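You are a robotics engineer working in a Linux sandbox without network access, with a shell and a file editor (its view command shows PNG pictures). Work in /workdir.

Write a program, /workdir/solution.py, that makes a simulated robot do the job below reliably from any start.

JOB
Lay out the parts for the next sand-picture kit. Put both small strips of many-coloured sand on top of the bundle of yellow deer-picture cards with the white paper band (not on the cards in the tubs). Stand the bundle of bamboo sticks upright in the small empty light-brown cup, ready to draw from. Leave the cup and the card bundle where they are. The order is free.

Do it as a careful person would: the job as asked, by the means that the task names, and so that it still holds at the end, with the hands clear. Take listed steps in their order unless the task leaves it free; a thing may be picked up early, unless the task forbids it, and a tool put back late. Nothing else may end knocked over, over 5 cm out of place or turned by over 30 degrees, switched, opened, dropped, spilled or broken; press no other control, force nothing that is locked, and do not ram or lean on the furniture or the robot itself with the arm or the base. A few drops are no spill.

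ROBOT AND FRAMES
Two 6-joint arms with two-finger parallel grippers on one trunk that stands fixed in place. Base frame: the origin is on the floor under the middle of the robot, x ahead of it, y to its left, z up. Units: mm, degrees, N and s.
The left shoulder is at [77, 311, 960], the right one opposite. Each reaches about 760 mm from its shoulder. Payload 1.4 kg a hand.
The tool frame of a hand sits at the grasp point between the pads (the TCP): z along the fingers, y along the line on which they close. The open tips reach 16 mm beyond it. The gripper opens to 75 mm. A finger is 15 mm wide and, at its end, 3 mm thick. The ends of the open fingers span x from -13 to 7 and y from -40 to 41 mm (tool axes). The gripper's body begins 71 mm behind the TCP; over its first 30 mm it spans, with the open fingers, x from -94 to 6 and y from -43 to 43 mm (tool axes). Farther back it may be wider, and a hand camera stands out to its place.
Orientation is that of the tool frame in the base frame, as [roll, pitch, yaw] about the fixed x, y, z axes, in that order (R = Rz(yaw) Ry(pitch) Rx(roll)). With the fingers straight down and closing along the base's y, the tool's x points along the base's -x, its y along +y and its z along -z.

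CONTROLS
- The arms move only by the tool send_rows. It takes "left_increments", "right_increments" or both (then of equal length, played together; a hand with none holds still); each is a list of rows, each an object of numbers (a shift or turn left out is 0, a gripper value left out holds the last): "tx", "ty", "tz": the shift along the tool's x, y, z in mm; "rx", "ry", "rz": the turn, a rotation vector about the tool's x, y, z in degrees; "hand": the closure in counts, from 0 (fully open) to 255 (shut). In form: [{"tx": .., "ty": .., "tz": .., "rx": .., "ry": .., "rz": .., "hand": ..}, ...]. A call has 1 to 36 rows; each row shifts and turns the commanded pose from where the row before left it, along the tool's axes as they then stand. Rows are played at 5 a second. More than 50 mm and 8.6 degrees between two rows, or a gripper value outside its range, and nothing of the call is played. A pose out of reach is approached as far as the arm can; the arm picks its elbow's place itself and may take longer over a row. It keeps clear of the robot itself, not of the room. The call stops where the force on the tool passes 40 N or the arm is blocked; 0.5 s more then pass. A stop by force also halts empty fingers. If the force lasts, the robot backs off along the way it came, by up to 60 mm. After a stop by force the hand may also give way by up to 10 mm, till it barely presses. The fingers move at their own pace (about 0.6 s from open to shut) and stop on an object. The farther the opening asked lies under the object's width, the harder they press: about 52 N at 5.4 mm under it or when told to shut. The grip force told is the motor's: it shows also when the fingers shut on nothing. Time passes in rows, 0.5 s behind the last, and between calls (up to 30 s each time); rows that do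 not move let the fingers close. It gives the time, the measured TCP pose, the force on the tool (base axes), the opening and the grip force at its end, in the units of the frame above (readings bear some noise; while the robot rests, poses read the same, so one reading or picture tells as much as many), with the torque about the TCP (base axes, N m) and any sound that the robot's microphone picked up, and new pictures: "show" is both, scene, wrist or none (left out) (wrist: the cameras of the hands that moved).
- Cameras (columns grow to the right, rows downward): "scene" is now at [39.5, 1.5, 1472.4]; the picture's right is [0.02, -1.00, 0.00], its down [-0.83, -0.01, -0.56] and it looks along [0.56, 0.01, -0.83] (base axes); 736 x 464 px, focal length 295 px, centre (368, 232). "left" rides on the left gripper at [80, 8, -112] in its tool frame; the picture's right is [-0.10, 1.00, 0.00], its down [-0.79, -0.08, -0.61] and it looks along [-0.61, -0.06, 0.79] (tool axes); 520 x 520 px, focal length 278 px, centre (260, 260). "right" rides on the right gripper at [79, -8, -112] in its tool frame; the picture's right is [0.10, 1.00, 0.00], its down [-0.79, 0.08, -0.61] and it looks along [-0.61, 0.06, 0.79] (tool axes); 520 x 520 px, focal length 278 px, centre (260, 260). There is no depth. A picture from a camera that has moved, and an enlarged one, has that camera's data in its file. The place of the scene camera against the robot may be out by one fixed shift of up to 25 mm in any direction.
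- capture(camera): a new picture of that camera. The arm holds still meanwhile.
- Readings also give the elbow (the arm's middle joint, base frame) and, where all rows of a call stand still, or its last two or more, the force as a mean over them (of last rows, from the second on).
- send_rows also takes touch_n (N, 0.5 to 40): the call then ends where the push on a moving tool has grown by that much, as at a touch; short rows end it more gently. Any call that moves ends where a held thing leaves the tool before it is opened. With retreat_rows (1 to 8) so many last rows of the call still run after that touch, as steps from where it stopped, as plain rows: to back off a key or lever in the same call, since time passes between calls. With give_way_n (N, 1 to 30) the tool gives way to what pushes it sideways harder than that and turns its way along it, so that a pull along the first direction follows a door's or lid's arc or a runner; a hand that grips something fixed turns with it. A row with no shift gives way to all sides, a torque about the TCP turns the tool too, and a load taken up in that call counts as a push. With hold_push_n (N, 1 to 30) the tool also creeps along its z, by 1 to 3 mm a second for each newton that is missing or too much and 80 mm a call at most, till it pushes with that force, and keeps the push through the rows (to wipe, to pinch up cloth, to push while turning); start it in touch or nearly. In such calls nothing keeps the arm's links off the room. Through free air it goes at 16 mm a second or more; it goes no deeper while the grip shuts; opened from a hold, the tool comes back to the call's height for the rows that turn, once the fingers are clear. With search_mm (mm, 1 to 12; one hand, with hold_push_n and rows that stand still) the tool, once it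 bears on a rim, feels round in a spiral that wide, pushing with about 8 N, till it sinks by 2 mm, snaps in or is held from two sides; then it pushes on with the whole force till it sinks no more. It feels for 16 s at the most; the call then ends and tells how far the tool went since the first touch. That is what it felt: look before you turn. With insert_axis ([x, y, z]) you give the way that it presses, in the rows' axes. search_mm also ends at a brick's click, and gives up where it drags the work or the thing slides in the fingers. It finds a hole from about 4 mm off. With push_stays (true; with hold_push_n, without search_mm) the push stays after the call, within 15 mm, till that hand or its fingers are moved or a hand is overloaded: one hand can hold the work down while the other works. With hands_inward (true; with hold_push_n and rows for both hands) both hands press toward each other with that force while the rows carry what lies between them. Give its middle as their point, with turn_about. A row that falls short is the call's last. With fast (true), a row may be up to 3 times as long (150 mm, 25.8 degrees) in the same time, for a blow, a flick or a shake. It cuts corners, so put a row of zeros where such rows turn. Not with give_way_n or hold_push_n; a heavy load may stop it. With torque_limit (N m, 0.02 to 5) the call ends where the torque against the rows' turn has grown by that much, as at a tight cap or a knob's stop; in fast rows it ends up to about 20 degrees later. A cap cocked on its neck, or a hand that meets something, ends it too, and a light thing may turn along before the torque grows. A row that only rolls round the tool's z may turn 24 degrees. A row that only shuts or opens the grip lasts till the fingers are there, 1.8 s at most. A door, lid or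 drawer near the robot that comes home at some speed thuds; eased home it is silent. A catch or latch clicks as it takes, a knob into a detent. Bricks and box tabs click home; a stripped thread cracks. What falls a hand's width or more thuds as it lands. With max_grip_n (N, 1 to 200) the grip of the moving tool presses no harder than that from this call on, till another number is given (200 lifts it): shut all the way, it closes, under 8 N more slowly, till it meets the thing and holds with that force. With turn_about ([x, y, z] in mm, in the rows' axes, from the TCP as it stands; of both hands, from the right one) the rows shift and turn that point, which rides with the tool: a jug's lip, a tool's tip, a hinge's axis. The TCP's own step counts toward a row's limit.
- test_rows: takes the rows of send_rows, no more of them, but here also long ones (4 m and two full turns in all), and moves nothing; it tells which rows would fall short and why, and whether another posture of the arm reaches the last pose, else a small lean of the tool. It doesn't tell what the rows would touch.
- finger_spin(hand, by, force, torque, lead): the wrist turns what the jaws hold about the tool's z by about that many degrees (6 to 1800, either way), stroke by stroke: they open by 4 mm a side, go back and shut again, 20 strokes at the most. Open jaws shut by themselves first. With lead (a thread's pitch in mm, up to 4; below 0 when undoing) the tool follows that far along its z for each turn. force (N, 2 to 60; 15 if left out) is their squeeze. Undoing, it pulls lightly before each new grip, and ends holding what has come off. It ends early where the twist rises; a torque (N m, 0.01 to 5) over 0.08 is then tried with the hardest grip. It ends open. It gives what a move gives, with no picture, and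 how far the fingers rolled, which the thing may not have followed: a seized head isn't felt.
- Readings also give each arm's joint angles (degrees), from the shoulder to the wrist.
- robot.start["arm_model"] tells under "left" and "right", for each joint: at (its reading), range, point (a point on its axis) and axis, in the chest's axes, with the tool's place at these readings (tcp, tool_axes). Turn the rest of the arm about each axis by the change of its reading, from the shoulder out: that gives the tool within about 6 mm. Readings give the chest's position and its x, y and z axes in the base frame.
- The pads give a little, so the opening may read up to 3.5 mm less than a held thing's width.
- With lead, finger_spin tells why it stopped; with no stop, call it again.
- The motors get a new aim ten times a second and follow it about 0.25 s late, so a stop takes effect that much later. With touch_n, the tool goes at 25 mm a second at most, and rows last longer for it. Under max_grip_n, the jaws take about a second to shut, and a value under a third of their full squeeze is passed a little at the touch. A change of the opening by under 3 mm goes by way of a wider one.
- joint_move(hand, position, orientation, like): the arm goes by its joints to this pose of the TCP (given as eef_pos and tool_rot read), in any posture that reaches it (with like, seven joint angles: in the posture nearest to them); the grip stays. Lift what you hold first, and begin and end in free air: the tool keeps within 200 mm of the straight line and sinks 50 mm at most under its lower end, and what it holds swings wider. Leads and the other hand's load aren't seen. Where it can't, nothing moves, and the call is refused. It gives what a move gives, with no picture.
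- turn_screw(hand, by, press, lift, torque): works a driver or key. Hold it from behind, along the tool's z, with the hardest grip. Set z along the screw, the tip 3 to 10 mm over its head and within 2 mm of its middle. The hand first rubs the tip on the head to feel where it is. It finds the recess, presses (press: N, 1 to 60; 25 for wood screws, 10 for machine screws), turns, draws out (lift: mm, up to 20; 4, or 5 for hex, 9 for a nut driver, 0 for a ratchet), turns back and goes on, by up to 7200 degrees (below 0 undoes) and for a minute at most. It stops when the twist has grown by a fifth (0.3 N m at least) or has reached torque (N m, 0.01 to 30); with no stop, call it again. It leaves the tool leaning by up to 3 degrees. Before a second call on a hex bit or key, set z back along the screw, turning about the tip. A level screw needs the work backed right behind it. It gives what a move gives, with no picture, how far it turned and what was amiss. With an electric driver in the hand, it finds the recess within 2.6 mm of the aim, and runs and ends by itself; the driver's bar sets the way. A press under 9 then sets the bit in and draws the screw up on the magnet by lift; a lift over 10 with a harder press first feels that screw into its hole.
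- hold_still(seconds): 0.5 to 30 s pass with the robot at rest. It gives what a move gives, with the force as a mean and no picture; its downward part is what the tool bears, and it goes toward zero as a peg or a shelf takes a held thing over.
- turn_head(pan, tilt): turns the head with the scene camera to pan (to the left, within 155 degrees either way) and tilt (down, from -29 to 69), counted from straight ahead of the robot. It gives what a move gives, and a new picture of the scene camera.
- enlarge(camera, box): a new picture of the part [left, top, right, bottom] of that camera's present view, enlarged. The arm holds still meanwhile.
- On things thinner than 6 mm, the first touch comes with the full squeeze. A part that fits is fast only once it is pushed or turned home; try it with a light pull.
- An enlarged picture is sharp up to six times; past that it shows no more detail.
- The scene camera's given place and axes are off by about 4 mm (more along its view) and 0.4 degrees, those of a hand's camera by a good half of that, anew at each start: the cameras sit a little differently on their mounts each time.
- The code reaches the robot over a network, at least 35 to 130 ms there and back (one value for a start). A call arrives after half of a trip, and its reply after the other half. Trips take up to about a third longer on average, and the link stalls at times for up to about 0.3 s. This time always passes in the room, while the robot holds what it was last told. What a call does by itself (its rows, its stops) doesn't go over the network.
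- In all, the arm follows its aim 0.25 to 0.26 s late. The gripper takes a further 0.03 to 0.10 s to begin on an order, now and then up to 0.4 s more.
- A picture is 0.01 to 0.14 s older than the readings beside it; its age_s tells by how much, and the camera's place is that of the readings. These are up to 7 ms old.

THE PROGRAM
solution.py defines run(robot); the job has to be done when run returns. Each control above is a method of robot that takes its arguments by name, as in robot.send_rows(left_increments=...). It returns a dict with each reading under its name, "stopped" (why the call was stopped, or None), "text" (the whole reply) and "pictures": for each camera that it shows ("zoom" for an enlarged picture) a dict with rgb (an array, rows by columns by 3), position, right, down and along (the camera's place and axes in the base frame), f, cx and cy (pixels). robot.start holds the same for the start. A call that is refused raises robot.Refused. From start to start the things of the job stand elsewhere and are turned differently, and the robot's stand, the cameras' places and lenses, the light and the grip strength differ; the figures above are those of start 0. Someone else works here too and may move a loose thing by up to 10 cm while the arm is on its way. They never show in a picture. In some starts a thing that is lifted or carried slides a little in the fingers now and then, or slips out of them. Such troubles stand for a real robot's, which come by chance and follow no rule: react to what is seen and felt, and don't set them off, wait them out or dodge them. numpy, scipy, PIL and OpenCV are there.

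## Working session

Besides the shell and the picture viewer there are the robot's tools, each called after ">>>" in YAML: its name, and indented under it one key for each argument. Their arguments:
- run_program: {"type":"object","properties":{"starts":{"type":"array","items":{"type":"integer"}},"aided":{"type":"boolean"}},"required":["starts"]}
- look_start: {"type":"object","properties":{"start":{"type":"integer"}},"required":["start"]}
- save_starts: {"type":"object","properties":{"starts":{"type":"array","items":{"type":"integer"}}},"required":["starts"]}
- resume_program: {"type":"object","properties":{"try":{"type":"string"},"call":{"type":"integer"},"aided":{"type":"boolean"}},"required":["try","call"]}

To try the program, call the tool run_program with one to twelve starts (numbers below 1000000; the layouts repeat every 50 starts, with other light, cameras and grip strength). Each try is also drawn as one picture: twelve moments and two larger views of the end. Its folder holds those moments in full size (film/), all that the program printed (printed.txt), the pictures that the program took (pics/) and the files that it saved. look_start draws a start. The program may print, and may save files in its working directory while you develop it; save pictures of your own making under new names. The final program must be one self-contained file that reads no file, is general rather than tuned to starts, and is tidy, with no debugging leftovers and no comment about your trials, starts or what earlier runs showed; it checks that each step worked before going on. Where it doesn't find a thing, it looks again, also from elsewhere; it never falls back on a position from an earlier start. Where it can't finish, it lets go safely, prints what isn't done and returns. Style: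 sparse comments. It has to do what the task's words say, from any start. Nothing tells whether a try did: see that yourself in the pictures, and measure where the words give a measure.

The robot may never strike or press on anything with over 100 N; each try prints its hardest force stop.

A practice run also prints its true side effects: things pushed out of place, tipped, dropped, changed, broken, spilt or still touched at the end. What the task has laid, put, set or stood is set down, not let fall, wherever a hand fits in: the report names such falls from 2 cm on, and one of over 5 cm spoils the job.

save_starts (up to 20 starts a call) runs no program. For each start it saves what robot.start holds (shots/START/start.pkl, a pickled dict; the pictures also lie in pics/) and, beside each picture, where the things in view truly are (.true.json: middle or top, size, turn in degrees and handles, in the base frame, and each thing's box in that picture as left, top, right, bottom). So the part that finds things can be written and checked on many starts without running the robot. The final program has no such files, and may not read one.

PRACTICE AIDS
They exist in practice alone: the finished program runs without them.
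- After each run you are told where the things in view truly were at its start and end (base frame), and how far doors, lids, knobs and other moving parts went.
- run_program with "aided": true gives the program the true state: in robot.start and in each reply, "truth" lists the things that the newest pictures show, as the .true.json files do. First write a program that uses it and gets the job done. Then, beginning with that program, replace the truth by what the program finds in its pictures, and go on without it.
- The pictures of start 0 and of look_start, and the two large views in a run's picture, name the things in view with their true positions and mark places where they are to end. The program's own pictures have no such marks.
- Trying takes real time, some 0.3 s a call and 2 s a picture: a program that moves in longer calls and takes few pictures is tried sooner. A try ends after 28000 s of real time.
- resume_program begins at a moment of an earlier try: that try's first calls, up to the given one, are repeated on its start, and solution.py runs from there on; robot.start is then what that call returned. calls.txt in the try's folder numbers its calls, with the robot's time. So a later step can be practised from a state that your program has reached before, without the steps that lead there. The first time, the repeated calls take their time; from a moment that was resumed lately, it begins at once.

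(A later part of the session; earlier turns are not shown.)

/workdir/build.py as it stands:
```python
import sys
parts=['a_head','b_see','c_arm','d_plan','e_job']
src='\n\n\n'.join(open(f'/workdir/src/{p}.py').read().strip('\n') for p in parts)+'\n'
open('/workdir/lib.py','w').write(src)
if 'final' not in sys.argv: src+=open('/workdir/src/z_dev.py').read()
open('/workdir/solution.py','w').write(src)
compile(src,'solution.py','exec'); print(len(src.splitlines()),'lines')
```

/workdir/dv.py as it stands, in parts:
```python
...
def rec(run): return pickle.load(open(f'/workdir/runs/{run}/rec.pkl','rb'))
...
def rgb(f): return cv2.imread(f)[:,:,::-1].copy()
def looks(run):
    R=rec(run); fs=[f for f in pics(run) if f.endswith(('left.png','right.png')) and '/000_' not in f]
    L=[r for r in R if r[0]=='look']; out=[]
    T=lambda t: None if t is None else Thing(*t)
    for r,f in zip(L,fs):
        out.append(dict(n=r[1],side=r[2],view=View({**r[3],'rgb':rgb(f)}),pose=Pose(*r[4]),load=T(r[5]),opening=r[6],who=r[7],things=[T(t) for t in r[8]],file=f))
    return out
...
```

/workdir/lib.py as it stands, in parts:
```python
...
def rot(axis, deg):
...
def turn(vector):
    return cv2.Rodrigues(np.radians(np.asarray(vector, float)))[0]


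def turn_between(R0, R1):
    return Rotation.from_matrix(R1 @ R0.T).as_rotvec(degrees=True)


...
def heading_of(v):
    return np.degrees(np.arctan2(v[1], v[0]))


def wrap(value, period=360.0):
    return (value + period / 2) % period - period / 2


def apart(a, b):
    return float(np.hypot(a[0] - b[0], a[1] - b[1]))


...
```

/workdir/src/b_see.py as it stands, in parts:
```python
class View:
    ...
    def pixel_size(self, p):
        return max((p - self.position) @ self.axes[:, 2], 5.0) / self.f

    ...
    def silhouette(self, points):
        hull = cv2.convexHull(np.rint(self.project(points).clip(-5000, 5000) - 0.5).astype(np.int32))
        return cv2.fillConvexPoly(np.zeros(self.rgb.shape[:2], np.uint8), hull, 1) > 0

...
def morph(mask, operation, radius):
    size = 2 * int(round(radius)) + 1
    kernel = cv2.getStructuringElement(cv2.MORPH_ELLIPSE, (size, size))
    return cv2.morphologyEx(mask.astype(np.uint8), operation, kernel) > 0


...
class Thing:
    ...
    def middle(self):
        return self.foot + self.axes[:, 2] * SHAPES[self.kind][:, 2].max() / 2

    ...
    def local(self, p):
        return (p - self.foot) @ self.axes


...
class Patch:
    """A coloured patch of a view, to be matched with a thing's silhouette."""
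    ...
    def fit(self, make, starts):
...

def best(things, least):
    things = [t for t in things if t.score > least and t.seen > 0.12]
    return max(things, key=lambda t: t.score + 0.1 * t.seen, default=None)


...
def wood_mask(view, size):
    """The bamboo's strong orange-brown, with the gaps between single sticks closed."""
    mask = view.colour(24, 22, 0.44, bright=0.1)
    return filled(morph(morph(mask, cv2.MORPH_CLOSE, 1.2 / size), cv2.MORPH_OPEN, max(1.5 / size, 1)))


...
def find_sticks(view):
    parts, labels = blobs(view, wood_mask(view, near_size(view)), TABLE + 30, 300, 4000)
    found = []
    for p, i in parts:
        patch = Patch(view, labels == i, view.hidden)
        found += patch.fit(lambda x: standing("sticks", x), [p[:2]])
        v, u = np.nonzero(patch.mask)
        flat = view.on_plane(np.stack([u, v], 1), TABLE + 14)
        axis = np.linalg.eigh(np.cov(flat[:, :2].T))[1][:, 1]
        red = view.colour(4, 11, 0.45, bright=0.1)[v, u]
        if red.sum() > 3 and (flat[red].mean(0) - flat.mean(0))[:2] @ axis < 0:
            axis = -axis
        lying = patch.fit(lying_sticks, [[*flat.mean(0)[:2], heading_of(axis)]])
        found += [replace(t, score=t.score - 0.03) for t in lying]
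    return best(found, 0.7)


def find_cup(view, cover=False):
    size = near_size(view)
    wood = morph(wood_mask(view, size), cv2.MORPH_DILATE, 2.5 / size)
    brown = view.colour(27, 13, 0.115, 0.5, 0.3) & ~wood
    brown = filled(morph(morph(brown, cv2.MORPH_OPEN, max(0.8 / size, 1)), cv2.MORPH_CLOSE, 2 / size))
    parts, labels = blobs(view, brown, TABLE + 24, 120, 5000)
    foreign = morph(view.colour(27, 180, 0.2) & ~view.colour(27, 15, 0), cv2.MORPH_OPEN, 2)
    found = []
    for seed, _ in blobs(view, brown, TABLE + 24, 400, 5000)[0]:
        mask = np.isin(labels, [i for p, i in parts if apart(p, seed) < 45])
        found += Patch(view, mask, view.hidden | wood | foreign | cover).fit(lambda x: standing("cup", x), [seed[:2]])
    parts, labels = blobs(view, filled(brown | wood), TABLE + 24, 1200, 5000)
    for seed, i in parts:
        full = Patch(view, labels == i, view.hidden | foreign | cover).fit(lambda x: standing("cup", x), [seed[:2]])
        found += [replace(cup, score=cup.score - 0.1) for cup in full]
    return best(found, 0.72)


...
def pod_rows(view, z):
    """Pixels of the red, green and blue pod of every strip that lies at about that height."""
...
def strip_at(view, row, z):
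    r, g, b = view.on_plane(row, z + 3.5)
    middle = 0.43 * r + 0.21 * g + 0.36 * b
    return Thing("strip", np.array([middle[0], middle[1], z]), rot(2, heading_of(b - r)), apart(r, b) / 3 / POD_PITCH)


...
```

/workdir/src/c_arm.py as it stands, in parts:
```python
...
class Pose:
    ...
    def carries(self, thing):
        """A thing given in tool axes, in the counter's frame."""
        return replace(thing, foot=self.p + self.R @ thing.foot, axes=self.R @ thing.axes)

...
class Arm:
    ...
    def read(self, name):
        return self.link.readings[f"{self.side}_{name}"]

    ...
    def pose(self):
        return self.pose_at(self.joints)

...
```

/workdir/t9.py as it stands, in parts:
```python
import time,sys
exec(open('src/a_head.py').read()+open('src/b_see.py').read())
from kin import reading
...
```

View /workdir/v/m.png

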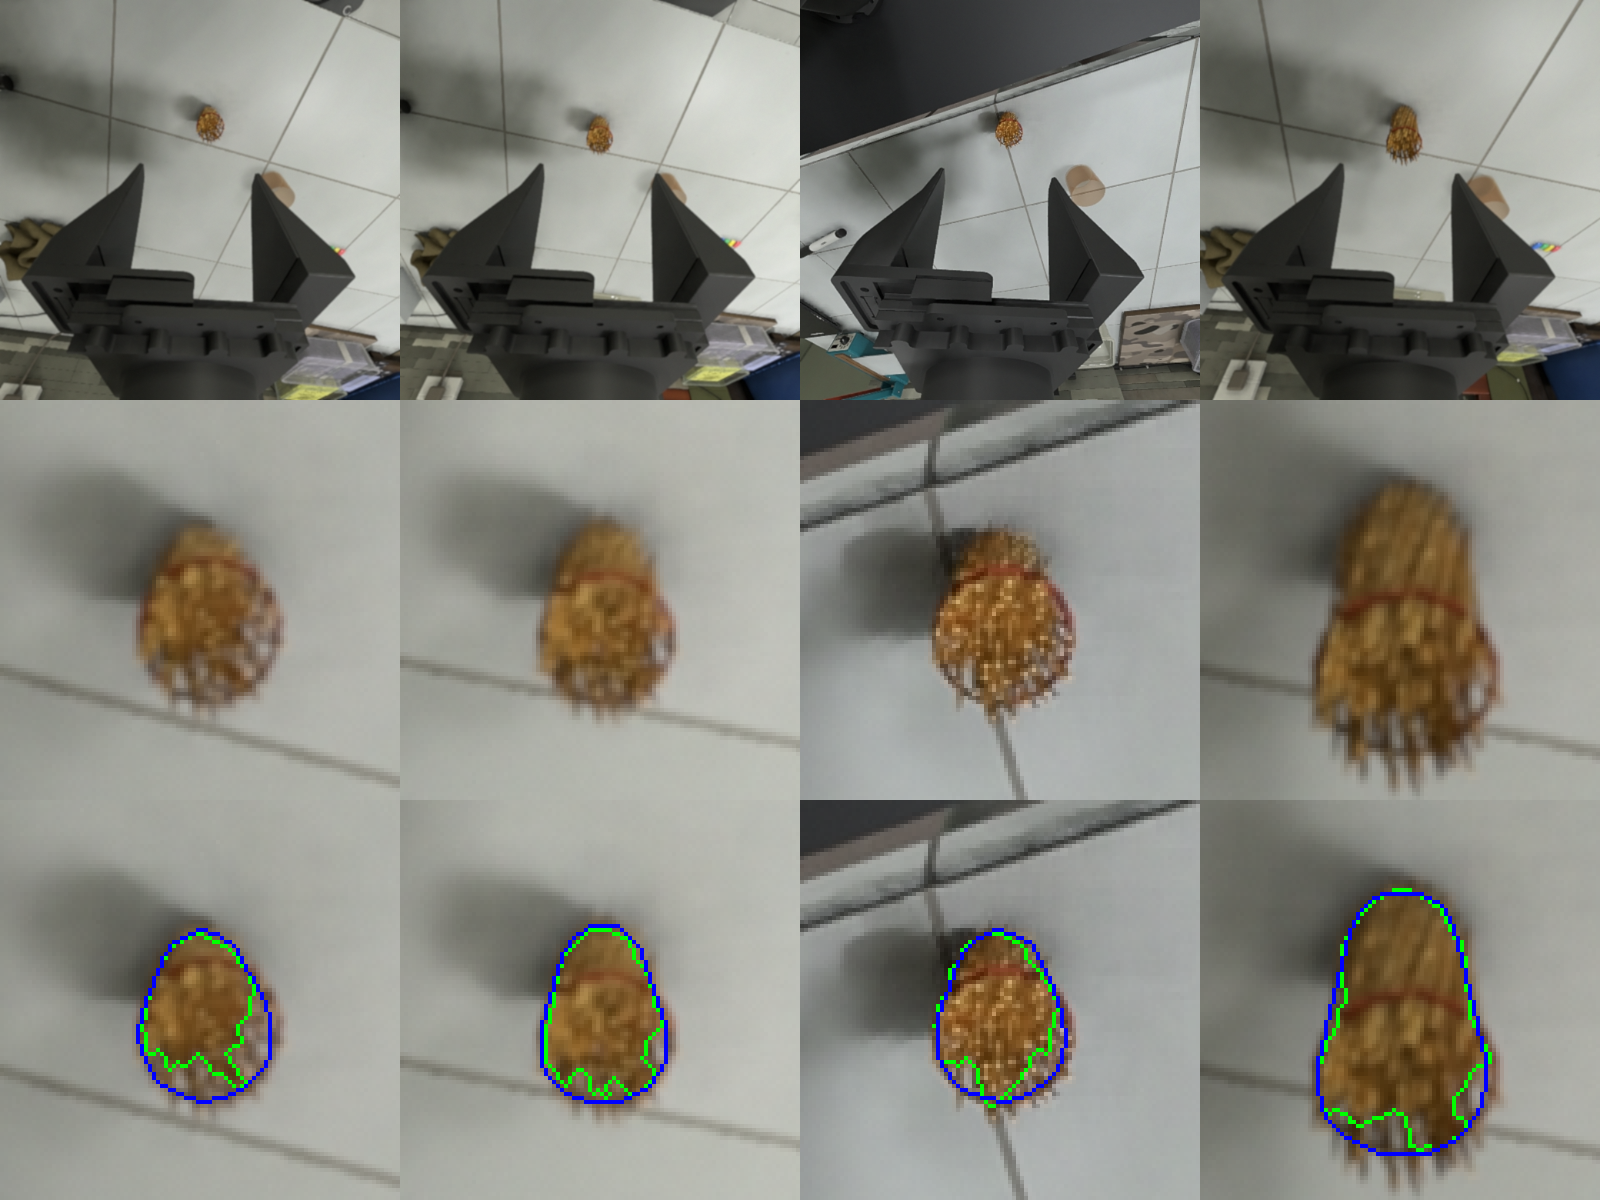

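```bash
cd /workdir && cat > t19.py <<'E'
from dv import *
import sys
for run in sys.argv[1:]:
    run=run.strip('/').split('/')[-1]; out=[]
    for l in looks(run):
        if l['load'] is None:
            if out and out[-1]!='|': out.append('|')
            continue
        v=l['view']; P=l['pose']; e=P.carries(l['load'])
        if e.kind=='strip':
            c=[strip_at(v,r,e.foot[2]) for r in pod_rows(v,e.foot[2]+3)]
            c=min(c,key=lambda s:apart(s.foot,e.foot)+50*abs(s.score-1),default=None)
            out.append('None' if c is None else 's(%.1f %.1f %.0f° x%.2f)'%(*e.local(c.foot)[:2],wrap(c.heading-e.heading),c.score))
        else:
            m=wood_mask(v,v.pixel_size(e.middle))&morph(v.silhouette(e.points),cv2.MORPH_DILATE,25); y,x=np.nonzero(m)
            out.append('b(%d %d %.0f)'%(y.min(),y.max(),x.mean()) if len(y) else 'bNone')
    print(run,' '.join(out))
E
python3 t19.py runs/01[035]_start*
```

```text
010_start0 b(170 265 266) b(169 256 266) b(167 256 266) b(164 256 266) | s(-1.7 0.4 0° x1.12) s(-3.7 -1.3 2° x1.07) | None s(-2.3 -2.5 4° x1.03) |
010_start2 b(185 259 262) b(184 258 263) b(183 258 262) b(192 259 262) | s(-2.3 -0.8 3° x1.02) s(-0.4 -1.3 3° x1.03) | s(-1.9 0.3 -0° x1.03) s(-1.9 0.9 -0° x1.01) |
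010_start3 b(172 254 263) b(175 257 263) b(175 257 264) b(174 257 263) | s(0.4 -0.8 3° x1.05) s(0.6 -0.7 3° x1.05) | s(1.1 0.1 1° x1.03) s(1.0 1.0 1° x1.01) |
010_start4 b(199 275 258) b(191 275 258) b(193 275 258) b(199 275 258) | None None | s(1.6 0.9 0° x1.00) s(1.0 0.5 0° x1.00) |
010_start6 b(188 264 258) b(185 264 257) b(186 264 257) b(187 266 258) | None s(-13.8 -2.1 4° x0.95) | s(-0.9 1.1 0° x1.00) s(-3.4 0.3 1° x0.99) |
010_start7 b(179 265 261) b(174 266 261) b(175 266 261) b(176 266 261) | s(2.3 0.5 -0° x1.10) s(12.5 1.2 1° x0.94) | s(0.6 -1.0 2° x1.02) s(2.2 -1.4 2° x1.04) |
013_start0 b(169 263 267) b(174 270 267) b(170 261 267) b(170 261 267) b(167 262 267) | s(-2.0 0.5 0° x1.01) s(-3.5 -0.5 1° x1.06) | None None |
013_start1 b(197 272 262) b(198 272 262) b(194 273 261) b(196 273 261) b(198 274 262) | s(0.7 -1.9 2° x1.02) s(-1.5 -0.5 2° x1.02) | s(1.4 0.8 0° x0.96) s(0.2 8.5 -0° x0.90)
013_start10 b(185 261 260) b(188 261 260) b(186 260 260) b(185 260 260) b(189 262 260) | s(-2.7 -1.3 3° x1.04) s(-1.2 -0.7 2° x1.00) | s(-1.5 1.4 -0° x1.00) s(-0.6 1.3 -0° x1.01) |
013_start11 b(170 261 257) b(177 261 257) b(173 260 257) b(173 260 257) b(167 260 257) | s(1.9 -0.9 2° x1.01) s(3.1 -0.6 2° x1.02) | s(0.6 1.3 -0° x1.00) s(2.0 1.8 0° x1.02) |
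013_start12 b(187 263 258) b(191 262 257) b(186 262 258) b(187 262 258) b(186 263 258) | s(1.4 -1.4 2° x1.01) s(2.4 -1.7 1° x1.01) | s(0.0 0.9 0° x1.01) s(1.1 1.4 -1° x1.02) |
013_start13 b(182 260 256) b(186 259 256) b(184 260 257) b(185 260 256) b(183 261 257) | s(0.0 1.1 3° x0.95) s(0.1 0.1 4° x0.95) | s(-0.2 0.7 0° x1.00) s(-1.6 1.1 2° x1.01) |
013_start14 b(186 264 258) b(191 263 258) b(187 263 258) b(188 263 258) b(199 265 257) | None None | s(2.8 1.0 -1° x1.05) s(1.9 0.7 0° x1.03) |
013_start15 b(196 277 259) b(198 275 259) b(196 276 259) b(196 276 259) b(206 276 260) | s(2.8 1.3 -1° x1.08) s(3.1 1.7 -1° x1.06) | None s(-0.7 -1.1 2° x1.06) |
013_start8 b(182 259 260) b(186 259 260) b(184 259 261) b(186 259 260) b(187 261 259) | s(-0.1 1.5 1° x1.01) s(-2.0 1.1 1° x1.00) | s(-1.2 -1.0 1° x1.01) s(1.0 -2.1 2° x1.01) |
013_start9 b(183 264 256) b(187 264 256) b(182 264 255) b(184 264 256) b(184 265 256) | s(1.1 -1.4 2° x1.01) s(-0.1 -0.8 1° x1.05) | s(-0.7 1.2 0° x1.00) s(-0.6 1.6 0° x1.01) |
015_start1 b(193 266 261) b(193 266 260) b(191 267 260) b(192 268 260) b(195 268 261) | s(0.6 -3.0 1° x1.01) s(1.5 -2.8 3° x0.95) |
015_start16 b(171 256 260) b(176 256 260) b(172 255 261) b(172 256 261) b(170 256 261) | s(-0.7 -1.8 1° x0.94) s(-0.8 -1.3 1° x0.95) | s(0.1 0.9 -0° x1.01) s(-0.1 1.1 0° x1.02) |
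015_start17 b(161 256 256) b(168 257 255) b(165 257 255) b(165 257 255) b(161 257 255) |
015_start18 b(166 253 267) b(170 252 267) b(168 252 267) b(168 254 267) b(170 252 267) | s(-2.0 -1.6 2° x1.00) s(-6.3 -2.3 2° x0.92) | s(-0.4 1.0 0° x1.01) s(-3.7 0.8 1° x0.99) |
015_start19 b(170 261 261) b(175 259 261) b(173 259 261) b(173 258 261) b(169 259 261) | s(2.1 0.2 2° x1.01) s(-0.4 0.2 2° x1.03) | s(-0.9 1.2 -0° x1.00) s(-1.7 1.2 -0° x1.00) |
015_start20 b(178 268 258) b(182 266 258) b(179 266 258) b(179 267 258) b(178 267 258) | None None | s(1.1 -1.2 1° x1.01) s(1.3 -2.0 2° x1.05) |
015_start21 b(188 266 260) b(191 266 260) b(188 266 261) b(188 266 261) b(197 266 260) | s(-0.5 -0.9 2° x1.03) s(-0.4 -0.4 2° x1.03) | s(2.0 1.1 -0° x1.01) s(0.7 0.8 -1° x1.00) |
015_start22 b(192 274 258) b(194 273 258) b(191 273 257) b(191 273 257) b(201 273 257) |
015_start23 b(173 259 262) b(176 259 262) b(174 259 262) b(174 259 262) b(176 259 262) | s(0.7 2.3 2° x0.94) s(0.7 0.7 1° x0.94) | s(0.1 1.8 3° x0.93) None |
015_start24 
015_start25 b(180 261 258) b(183 260 258) b(182 260 259) b(182 260 259) b(192 261 258) | s(1.2 -1.1 1° x1.00) s(1.4 0.1 3° x1.02) | s(0.4 1.2 0° x1.00) s(1.3 0.2 -1° x1.02) |
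015_start5 b(153 258 256) b(158 257 256) b(155 257 256) b(157 259 256) b(150 257 257) | s(-0.0 -1.3 1° x1.03) s(-1.4 -2.9 2° x1.01)
```

```bash
cd /workdir && cat > t20.py <<'E'
from dv import *
rows=[]
for run in ('010_start6','010_start7','013_start0','013_start14','015_start18','015_start20'):
    ims=[]
    for l in looks(run):
        if l['load'] is not None and l['load'].kind=='strip':
            v=l['view']; e=l['pose'].carries(l['load']); im=v.rgb.copy()
            cv2.drawContours(im,cv2.findContours(v.silhouette(e.points).astype(np.uint8),0,1)[0],-1,(255,0,255),1)
            im=cv2.resize(im[160:310,170:350],(360,300)); cv2.putText(im,run[2:]+' %.0f'%np.degrees(np.arccos(e.axes[2,2])),(3,14),0,.5,(255,0,0)); ims.append(im)
    rows.append(np.hstack(ims[:4]))
cv2.imwrite('v/m.png',np.vstack(rows)[:,:,::-1])
E
python3 t20.py
```

```text
(no output)
```

View /workdir/v/m.png

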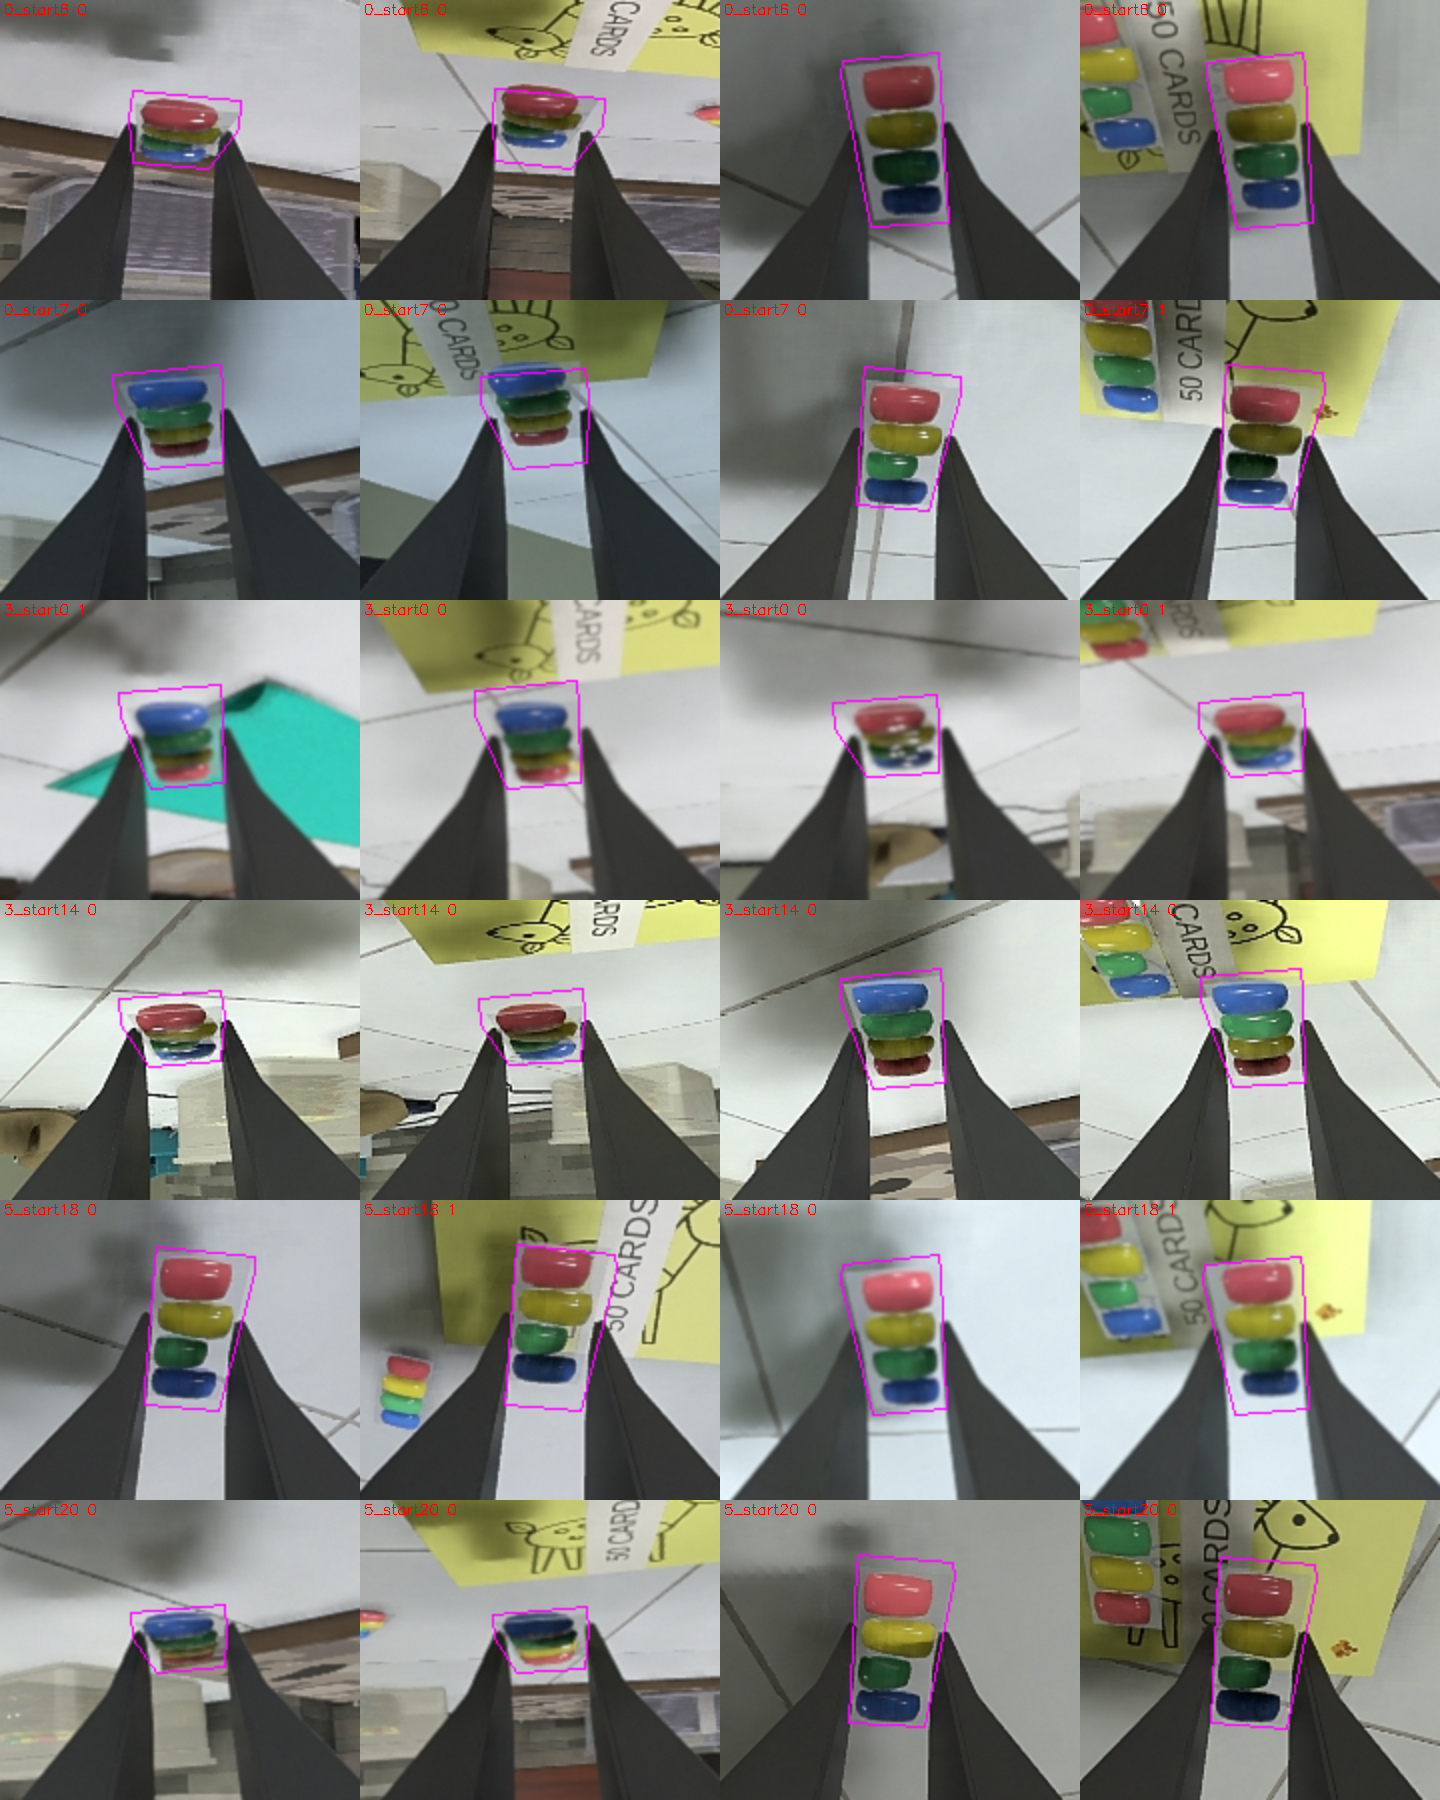

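```bash
cd /workdir && python3 - <<'E'
p='src/b_see.py'; s=open(p).read()
s=s.replace('''def best(things, least):''','''def convex(mask):
    v, u = np.nonzero(mask)
    hull = cv2.convexHull(np.stack([u, v], 1).astype(np.int32))
    return cv2.fillConvexPoly(np.zeros(mask.shape, np.uint8), hull, 1) > 0


def best(things, least):''')
s=s.replace("patch = Patch(view, labels == i, view.hidden)","patch = Patch(view, convex(labels == i), view.hidden)")
s=s.replace('''def find_cup(view''','''def held_sticks(view, pose, sticks):
    """The sticks in the fingers as they now are, having perhaps slid or swung since they were gripped."""
    def shifted(x):
        R = turn(x[0] * pose.R[:, 1])
        return replace(sticks, foot=pose.p + R @ (sticks.foot - pose.p) + x[1] * sticks.axes[:, 2], axes=R @ sticks.axes)

    mask = wood_mask(view, view.pixel_size(sticks.middle)) & morph(view.silhouette(sticks.points), cv2.MORPH_DILATE, 30)
    if mask.sum() < 200:
        return None
    return best(Patch(view, convex(mask), view.hidden).fit(shifted, [[0.0, 0.0]]), 0.7)


def find_cup(view''')
open(p,'w').write(s)
E
python3 build.py; cat > t21.py <<'E'
from dv import *
import sys
for run in sys.argv[1:]:
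    run=run.strip('/').split('/')[-1]; out=[]; calls={r[1]:r[4] for r in rec(run) if r[0]=='call'}
    for l in looks(run):
        if l['load'] is None or l['load'].kind!='sticks': continue
        v=l['view']; P=l['pose']; e=P.carries(l['load']); h=held_sticks(v,P,e)
        tr={t['name']:t for t in calls[l['n']].get('truth',[])}
        if h is None: out.append('None'); continue
        ang=turn_between(e.axes,h.axes)@P.R[:,1]; sl=(h.foot-P.p)@h.axes[:,2]-(e.foot-P.p)@e.axes[:,2]
        t=tr.get('stick bundle')
        out.append('(%.0f° %.0f t%s)'%(ang,sl,t and t['tilt']))
    print(run,' '.join(out))
E
python3 t21.py runs/01[035]_start*
```

```text
1284 lines
010_start0 (4° 6 t1) (0° 0 t1) (3° 2 t1) (6° 3 t1)
010_start2 (-0° -0 t0) (0° 0 t0) (0° 0 t0) (-4° -0 t0)
010_start3 (1° 2 t1) (-1° 3 t4) (-0° 3 t4) (0° 4 t4)
010_start4 (-3° 1 t2) (3° 4 t2) (2° 4 t2) (-0° 3 t2)
010_start6 (-1° 1 t1) (2° 2 t0) (2° 2 t1) (1° 4 t0)
010_start7 (1° 5 t0) (8° 9 t0) (8° 9 t0) (5° 7 t0)
013_start0 (7° 6 t2) (5° 8 t2) (3° 3 t2) (4° 3 t2) (7° 5 t2)
013_start1 (1° 3 t1) (1° 4 t1) (4° 6 t1) (3° 5 t0) (-1° 5 t1)
013_start10 (2° 2 t1) (-0° -0 t1) (1° 1 t1) (1° 0 t1) (-0° 2 t1)
013_start11 (5° 5 t1) (-3° 1 t1) (-0° 2 t1) (-0° 2 t1) (7° 5 t1)
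013_start12 (2° 3 t0) (-1° 1 t0) (2° 2 t0) (1° 2 t0) (3° 4 t0)
013_start13 (3° 4 t0) (-1° 2 t0) (2° 3 t1) (1° 3 t1) (3° 5 t1)
013_start14 (3° 4 t1) (-1° -0 t1) (2° 1 t1) (1° 1 t1) (-7° -0 t1)
013_start15 (3° 6 t0) (1° 4 t0) (2° 6 t0) (2° 6 t0) (-6° 2 t0)
013_start8 (3° 2 t1) (-0° 1 t1) (2° 1 t0) (0° 0 t1) (5° 4 t0)
013_start9 (3° 3 t1) (-0° 1 t1) (4° 3 t1) (2° 2 t1) (3° 3 t1)
015_start1 (1° 2 t0) (1° 2 t0) (3° 4 t1) (4° 5 t1) (-1° 3 t1)
015_start16 (2° -1 t2) (-2° -3 t2) (1° -3 t2) (2° -1 t2) (4° 0 t2)
015_start17 (5° 4 t1) (-2° 2 t2) (1° 4 t3) (2° 5 t2) (7° 6 t2)
015_start18 (6° 3 t2) (2° 1 t2) (5° 2 t2) (5° 3 t2) (2° 2 t2)
015_start19 (6° 5 t0) (1° 1 t0) (3° 2 t0) (3° 2 t0) (5° 4 t1)
015_start20 (6° 7 t1) (1° 3 t1) (5° 5 t1) (5° 5 t1) (6° 6 t1)
015_start21 (3° 3 t2) (-0° 2 t2) (3° 3 t2) (4° 3 t2) (-4° 0 t1)
015_start22 (2° 5 t2) (-0° 3 t2) (3° 3 t1) (3° 3 t1) (-5° 0 t0)
015_start23 (3° 3 t1) (-1° 2 t1) (2° 3 t0) (2° 3 t0) (-1° 2 t1)
015_start24 
015_start25 (2° 4 t1) (-2° 1 t1) (-0° 2 t1) (-0° 2 t1) (-3° 1 t1)
015_start5 (12° 9 t0) (5° 6 t0) (9° 8 t1) (9° 9 t0) (17° 11 t0)
```

```bash
cd /workdir && python3 - <<'E'
p='src/b_see.py'; s=open(p).read()
s=s.replace(s[s.index('def held_sticks'):s.index('def find_cup(view')],'')
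open(p,'w').write(s)
E
python3 build.py; cat > t22.py <<'E'
from dv import *
import sys
E=[]
for run in sys.argv[1:]:
    run=run.strip('/').split('/')[-1]; calls={r[1]:r[4] for r in rec(run) if r[0]=='call'}
    L=[l for l in looks(run) if l['load'] is not None and l['load'].kind=='sticks']
    if len(L)<5: continue
    hv,st=L[2],L[3]; g=lambda l,k:[t for t in l['things'] if t.kind==k][0]
    head=g(hv,'cup'); P=hv['pose']; cover=hv['view'].silhouette(P.carries(hv['load']).points); w=find_cup(hv['view']); w2=find_cup(st['view'])
    tr={t['name']:t for t in calls[st['n']]['truth']}
    if 'stick cup' not in tr: continue
    true=np.array(tr['stick bundle']['centre'][:2])-tr['stick cup']['centre'][:2]
    mid=st['pose'].carries(st['load']).middle[:2]; R=rot(2,heading_of(-P.R[:,0]))[:2,:2]
    e=[(true-(mid-c.foot[:2]))@R if c else np.full(2,np.nan) for c in (head,w,w2)]; E.append(e)
    print(run,'lean %.0f'%np.degrees(np.arccos(-P.R[2,2])),'true off',true@R,'err head',e[0],'wrist',e[1],'%.2f %.2f'%(w.score,w.seen),'low',e[2],w2 and '%.2f %.2f'%(w2.score,w2.seen))
E=np.array(E); print(np.nanmean(E,0),np.nanstd(E,0)); m=(E[:,0]+E[:,1])/2; print(m.mean(0),m.std(0))
E
python3 t22.py runs/01[35]_start*
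```

```text
1272 lines
013_start0 lean 16 true off [-1.6  1.5] err head [-1.8  0.7] wrist [-2.3 -0.1] 0.97 0.99 low [-2.8 -0.2] 0.96 0.75
013_start1 lean 0 true off [-0.6 -1.3] err head [-0.1 -1.6] wrist [-0.1 -0.8] 0.97 0.83 low [-0.4 -0.8] 0.96 0.62
013_start10 lean 0 true off [-0.8  0.5] err head [-0.7  0.6] wrist [-1.4 -0.1] 0.97 0.69 low [-1.4 -0.1] 0.97 0.63
013_start11 lean 16 true off [ 0.8 -0.6] err head [1.9 0.3] wrist [ 0.9 -0.2] 0.97 0.95 low [ 0.8 -0.2] 0.97 0.78
013_start12 lean 1 true off [0.5 0.9] err head [0.7 1.3] wrist [-0.1  0.6] 0.96 0.65 low [-0.3  0.5] 0.96 0.63
013_start13 lean 0 true off [-1.8  0.8] err head [-0.4  1.1] wrist [-1.3  0.6] 0.97 0.65 low [-1.5  0.5] 0.95 0.58
013_start14 lean 0 true off [-1.1 -0.9] err head [-0.2  0.4] wrist [-1.4  0. ] 0.97 0.75 low [-1.4 -0. ] 0.96 0.61
013_start15 lean 0 true off [-0.1 -1. ] err head [0.4 0.4] wrist [-0.5 -0.2] 0.97 0.79 low [-0.6 -0.2] 0.97 0.67
013_start8 lean 1 true off [-2.7 -0.8] err head [-2.1  1.1] wrist [-2.6  0.4] 0.98 0.80 low [-2.9  0.4] 0.97 0.62
013_start9 lean 0 true off [-0.6 -0.8] err head [-0.8 -0.2] wrist [-1.6 -0.9] 0.97 0.74 low [-1.8 -1. ] 0.97 0.63
015_start1 lean 0 true off [-0.6 -1.3] err head [-0.6 -1.1] wrist [-0.7 -0.3] 0.97 0.79 low [-1.1 -0.2] 0.96 0.64
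015_start16 lean 9 true off [-2.6 -1.2] err head [-1.5 -1.1] wrist [-2.6 -1.8] 0.97 0.92 low [-2.7 -1.9] 0.96 0.66
015_start17 lean 17 true off [ 0.3 -2.2] err head [ 0.7 -1. ] wrist [ 0.1 -1.4] 0.98 0.99 low [-0.2 -1.3] 0.97 0.74
015_start18 lean 8 true off [-3.2  0.2] err head [-2.8  0.7] wrist [-3.4  0.4] 0.97 0.78 low [-3.5  0.3] 0.96 0.64
015_start19 lean 8 true off [-2.2 -0.4] err head [-1.6  0.6] wrist [-2.2  0.1] 0.98 0.74 low [-2.2  0. ] 0.97 0.65
015_start20 lean 8 true off [-0.1 -1. ] err head [-0.   0.5] wrist [-1.2 -0.4] 0.97 0.86 low [-1.4 -0.5] 0.97 0.71
015_start21 lean 0 true off [-1.  0.] err head [-1.  1.] wrist [-2.   0.7] 0.97 0.74 low [-2.2  0.4] 0.96 0.61
015_start22 lean 1 true off [-1.3 -0.7] err head [-0.9 -0.9] wrist [-1.7 -1.4] 0.97 0.81 low [-1.8 -1.5] 0.97 0.63
015_start23 lean 8 true off [-1.2 -0.7] err head [-0.1 -0.3] wrist [-1.  -1.1] 0.98 0.84 low [-1.2 -1.2] 0.97 0.69
015_start25 lean 1 true off [-0.7  0.7] err head [0.4 1.4] wrist [-0.6  0.4] 0.97 0.61 low [-0.8  0.2] 0.97 0.64
015_start5 lean 23 true off [-1.7  1.5] err head [0.7 1.1] wrist [-0.6  0.5] 0.97 0.90 low [-0.6  0.4] 0.97 0.81
[[-0.5  0.2]
 [-1.3 -0.2]
 [-1.4 -0.3]] [[1.1 0.9]
 [1.  0.7]
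 [1.  0.7]]
[-0.9  0. ] [1.  0.8]
```

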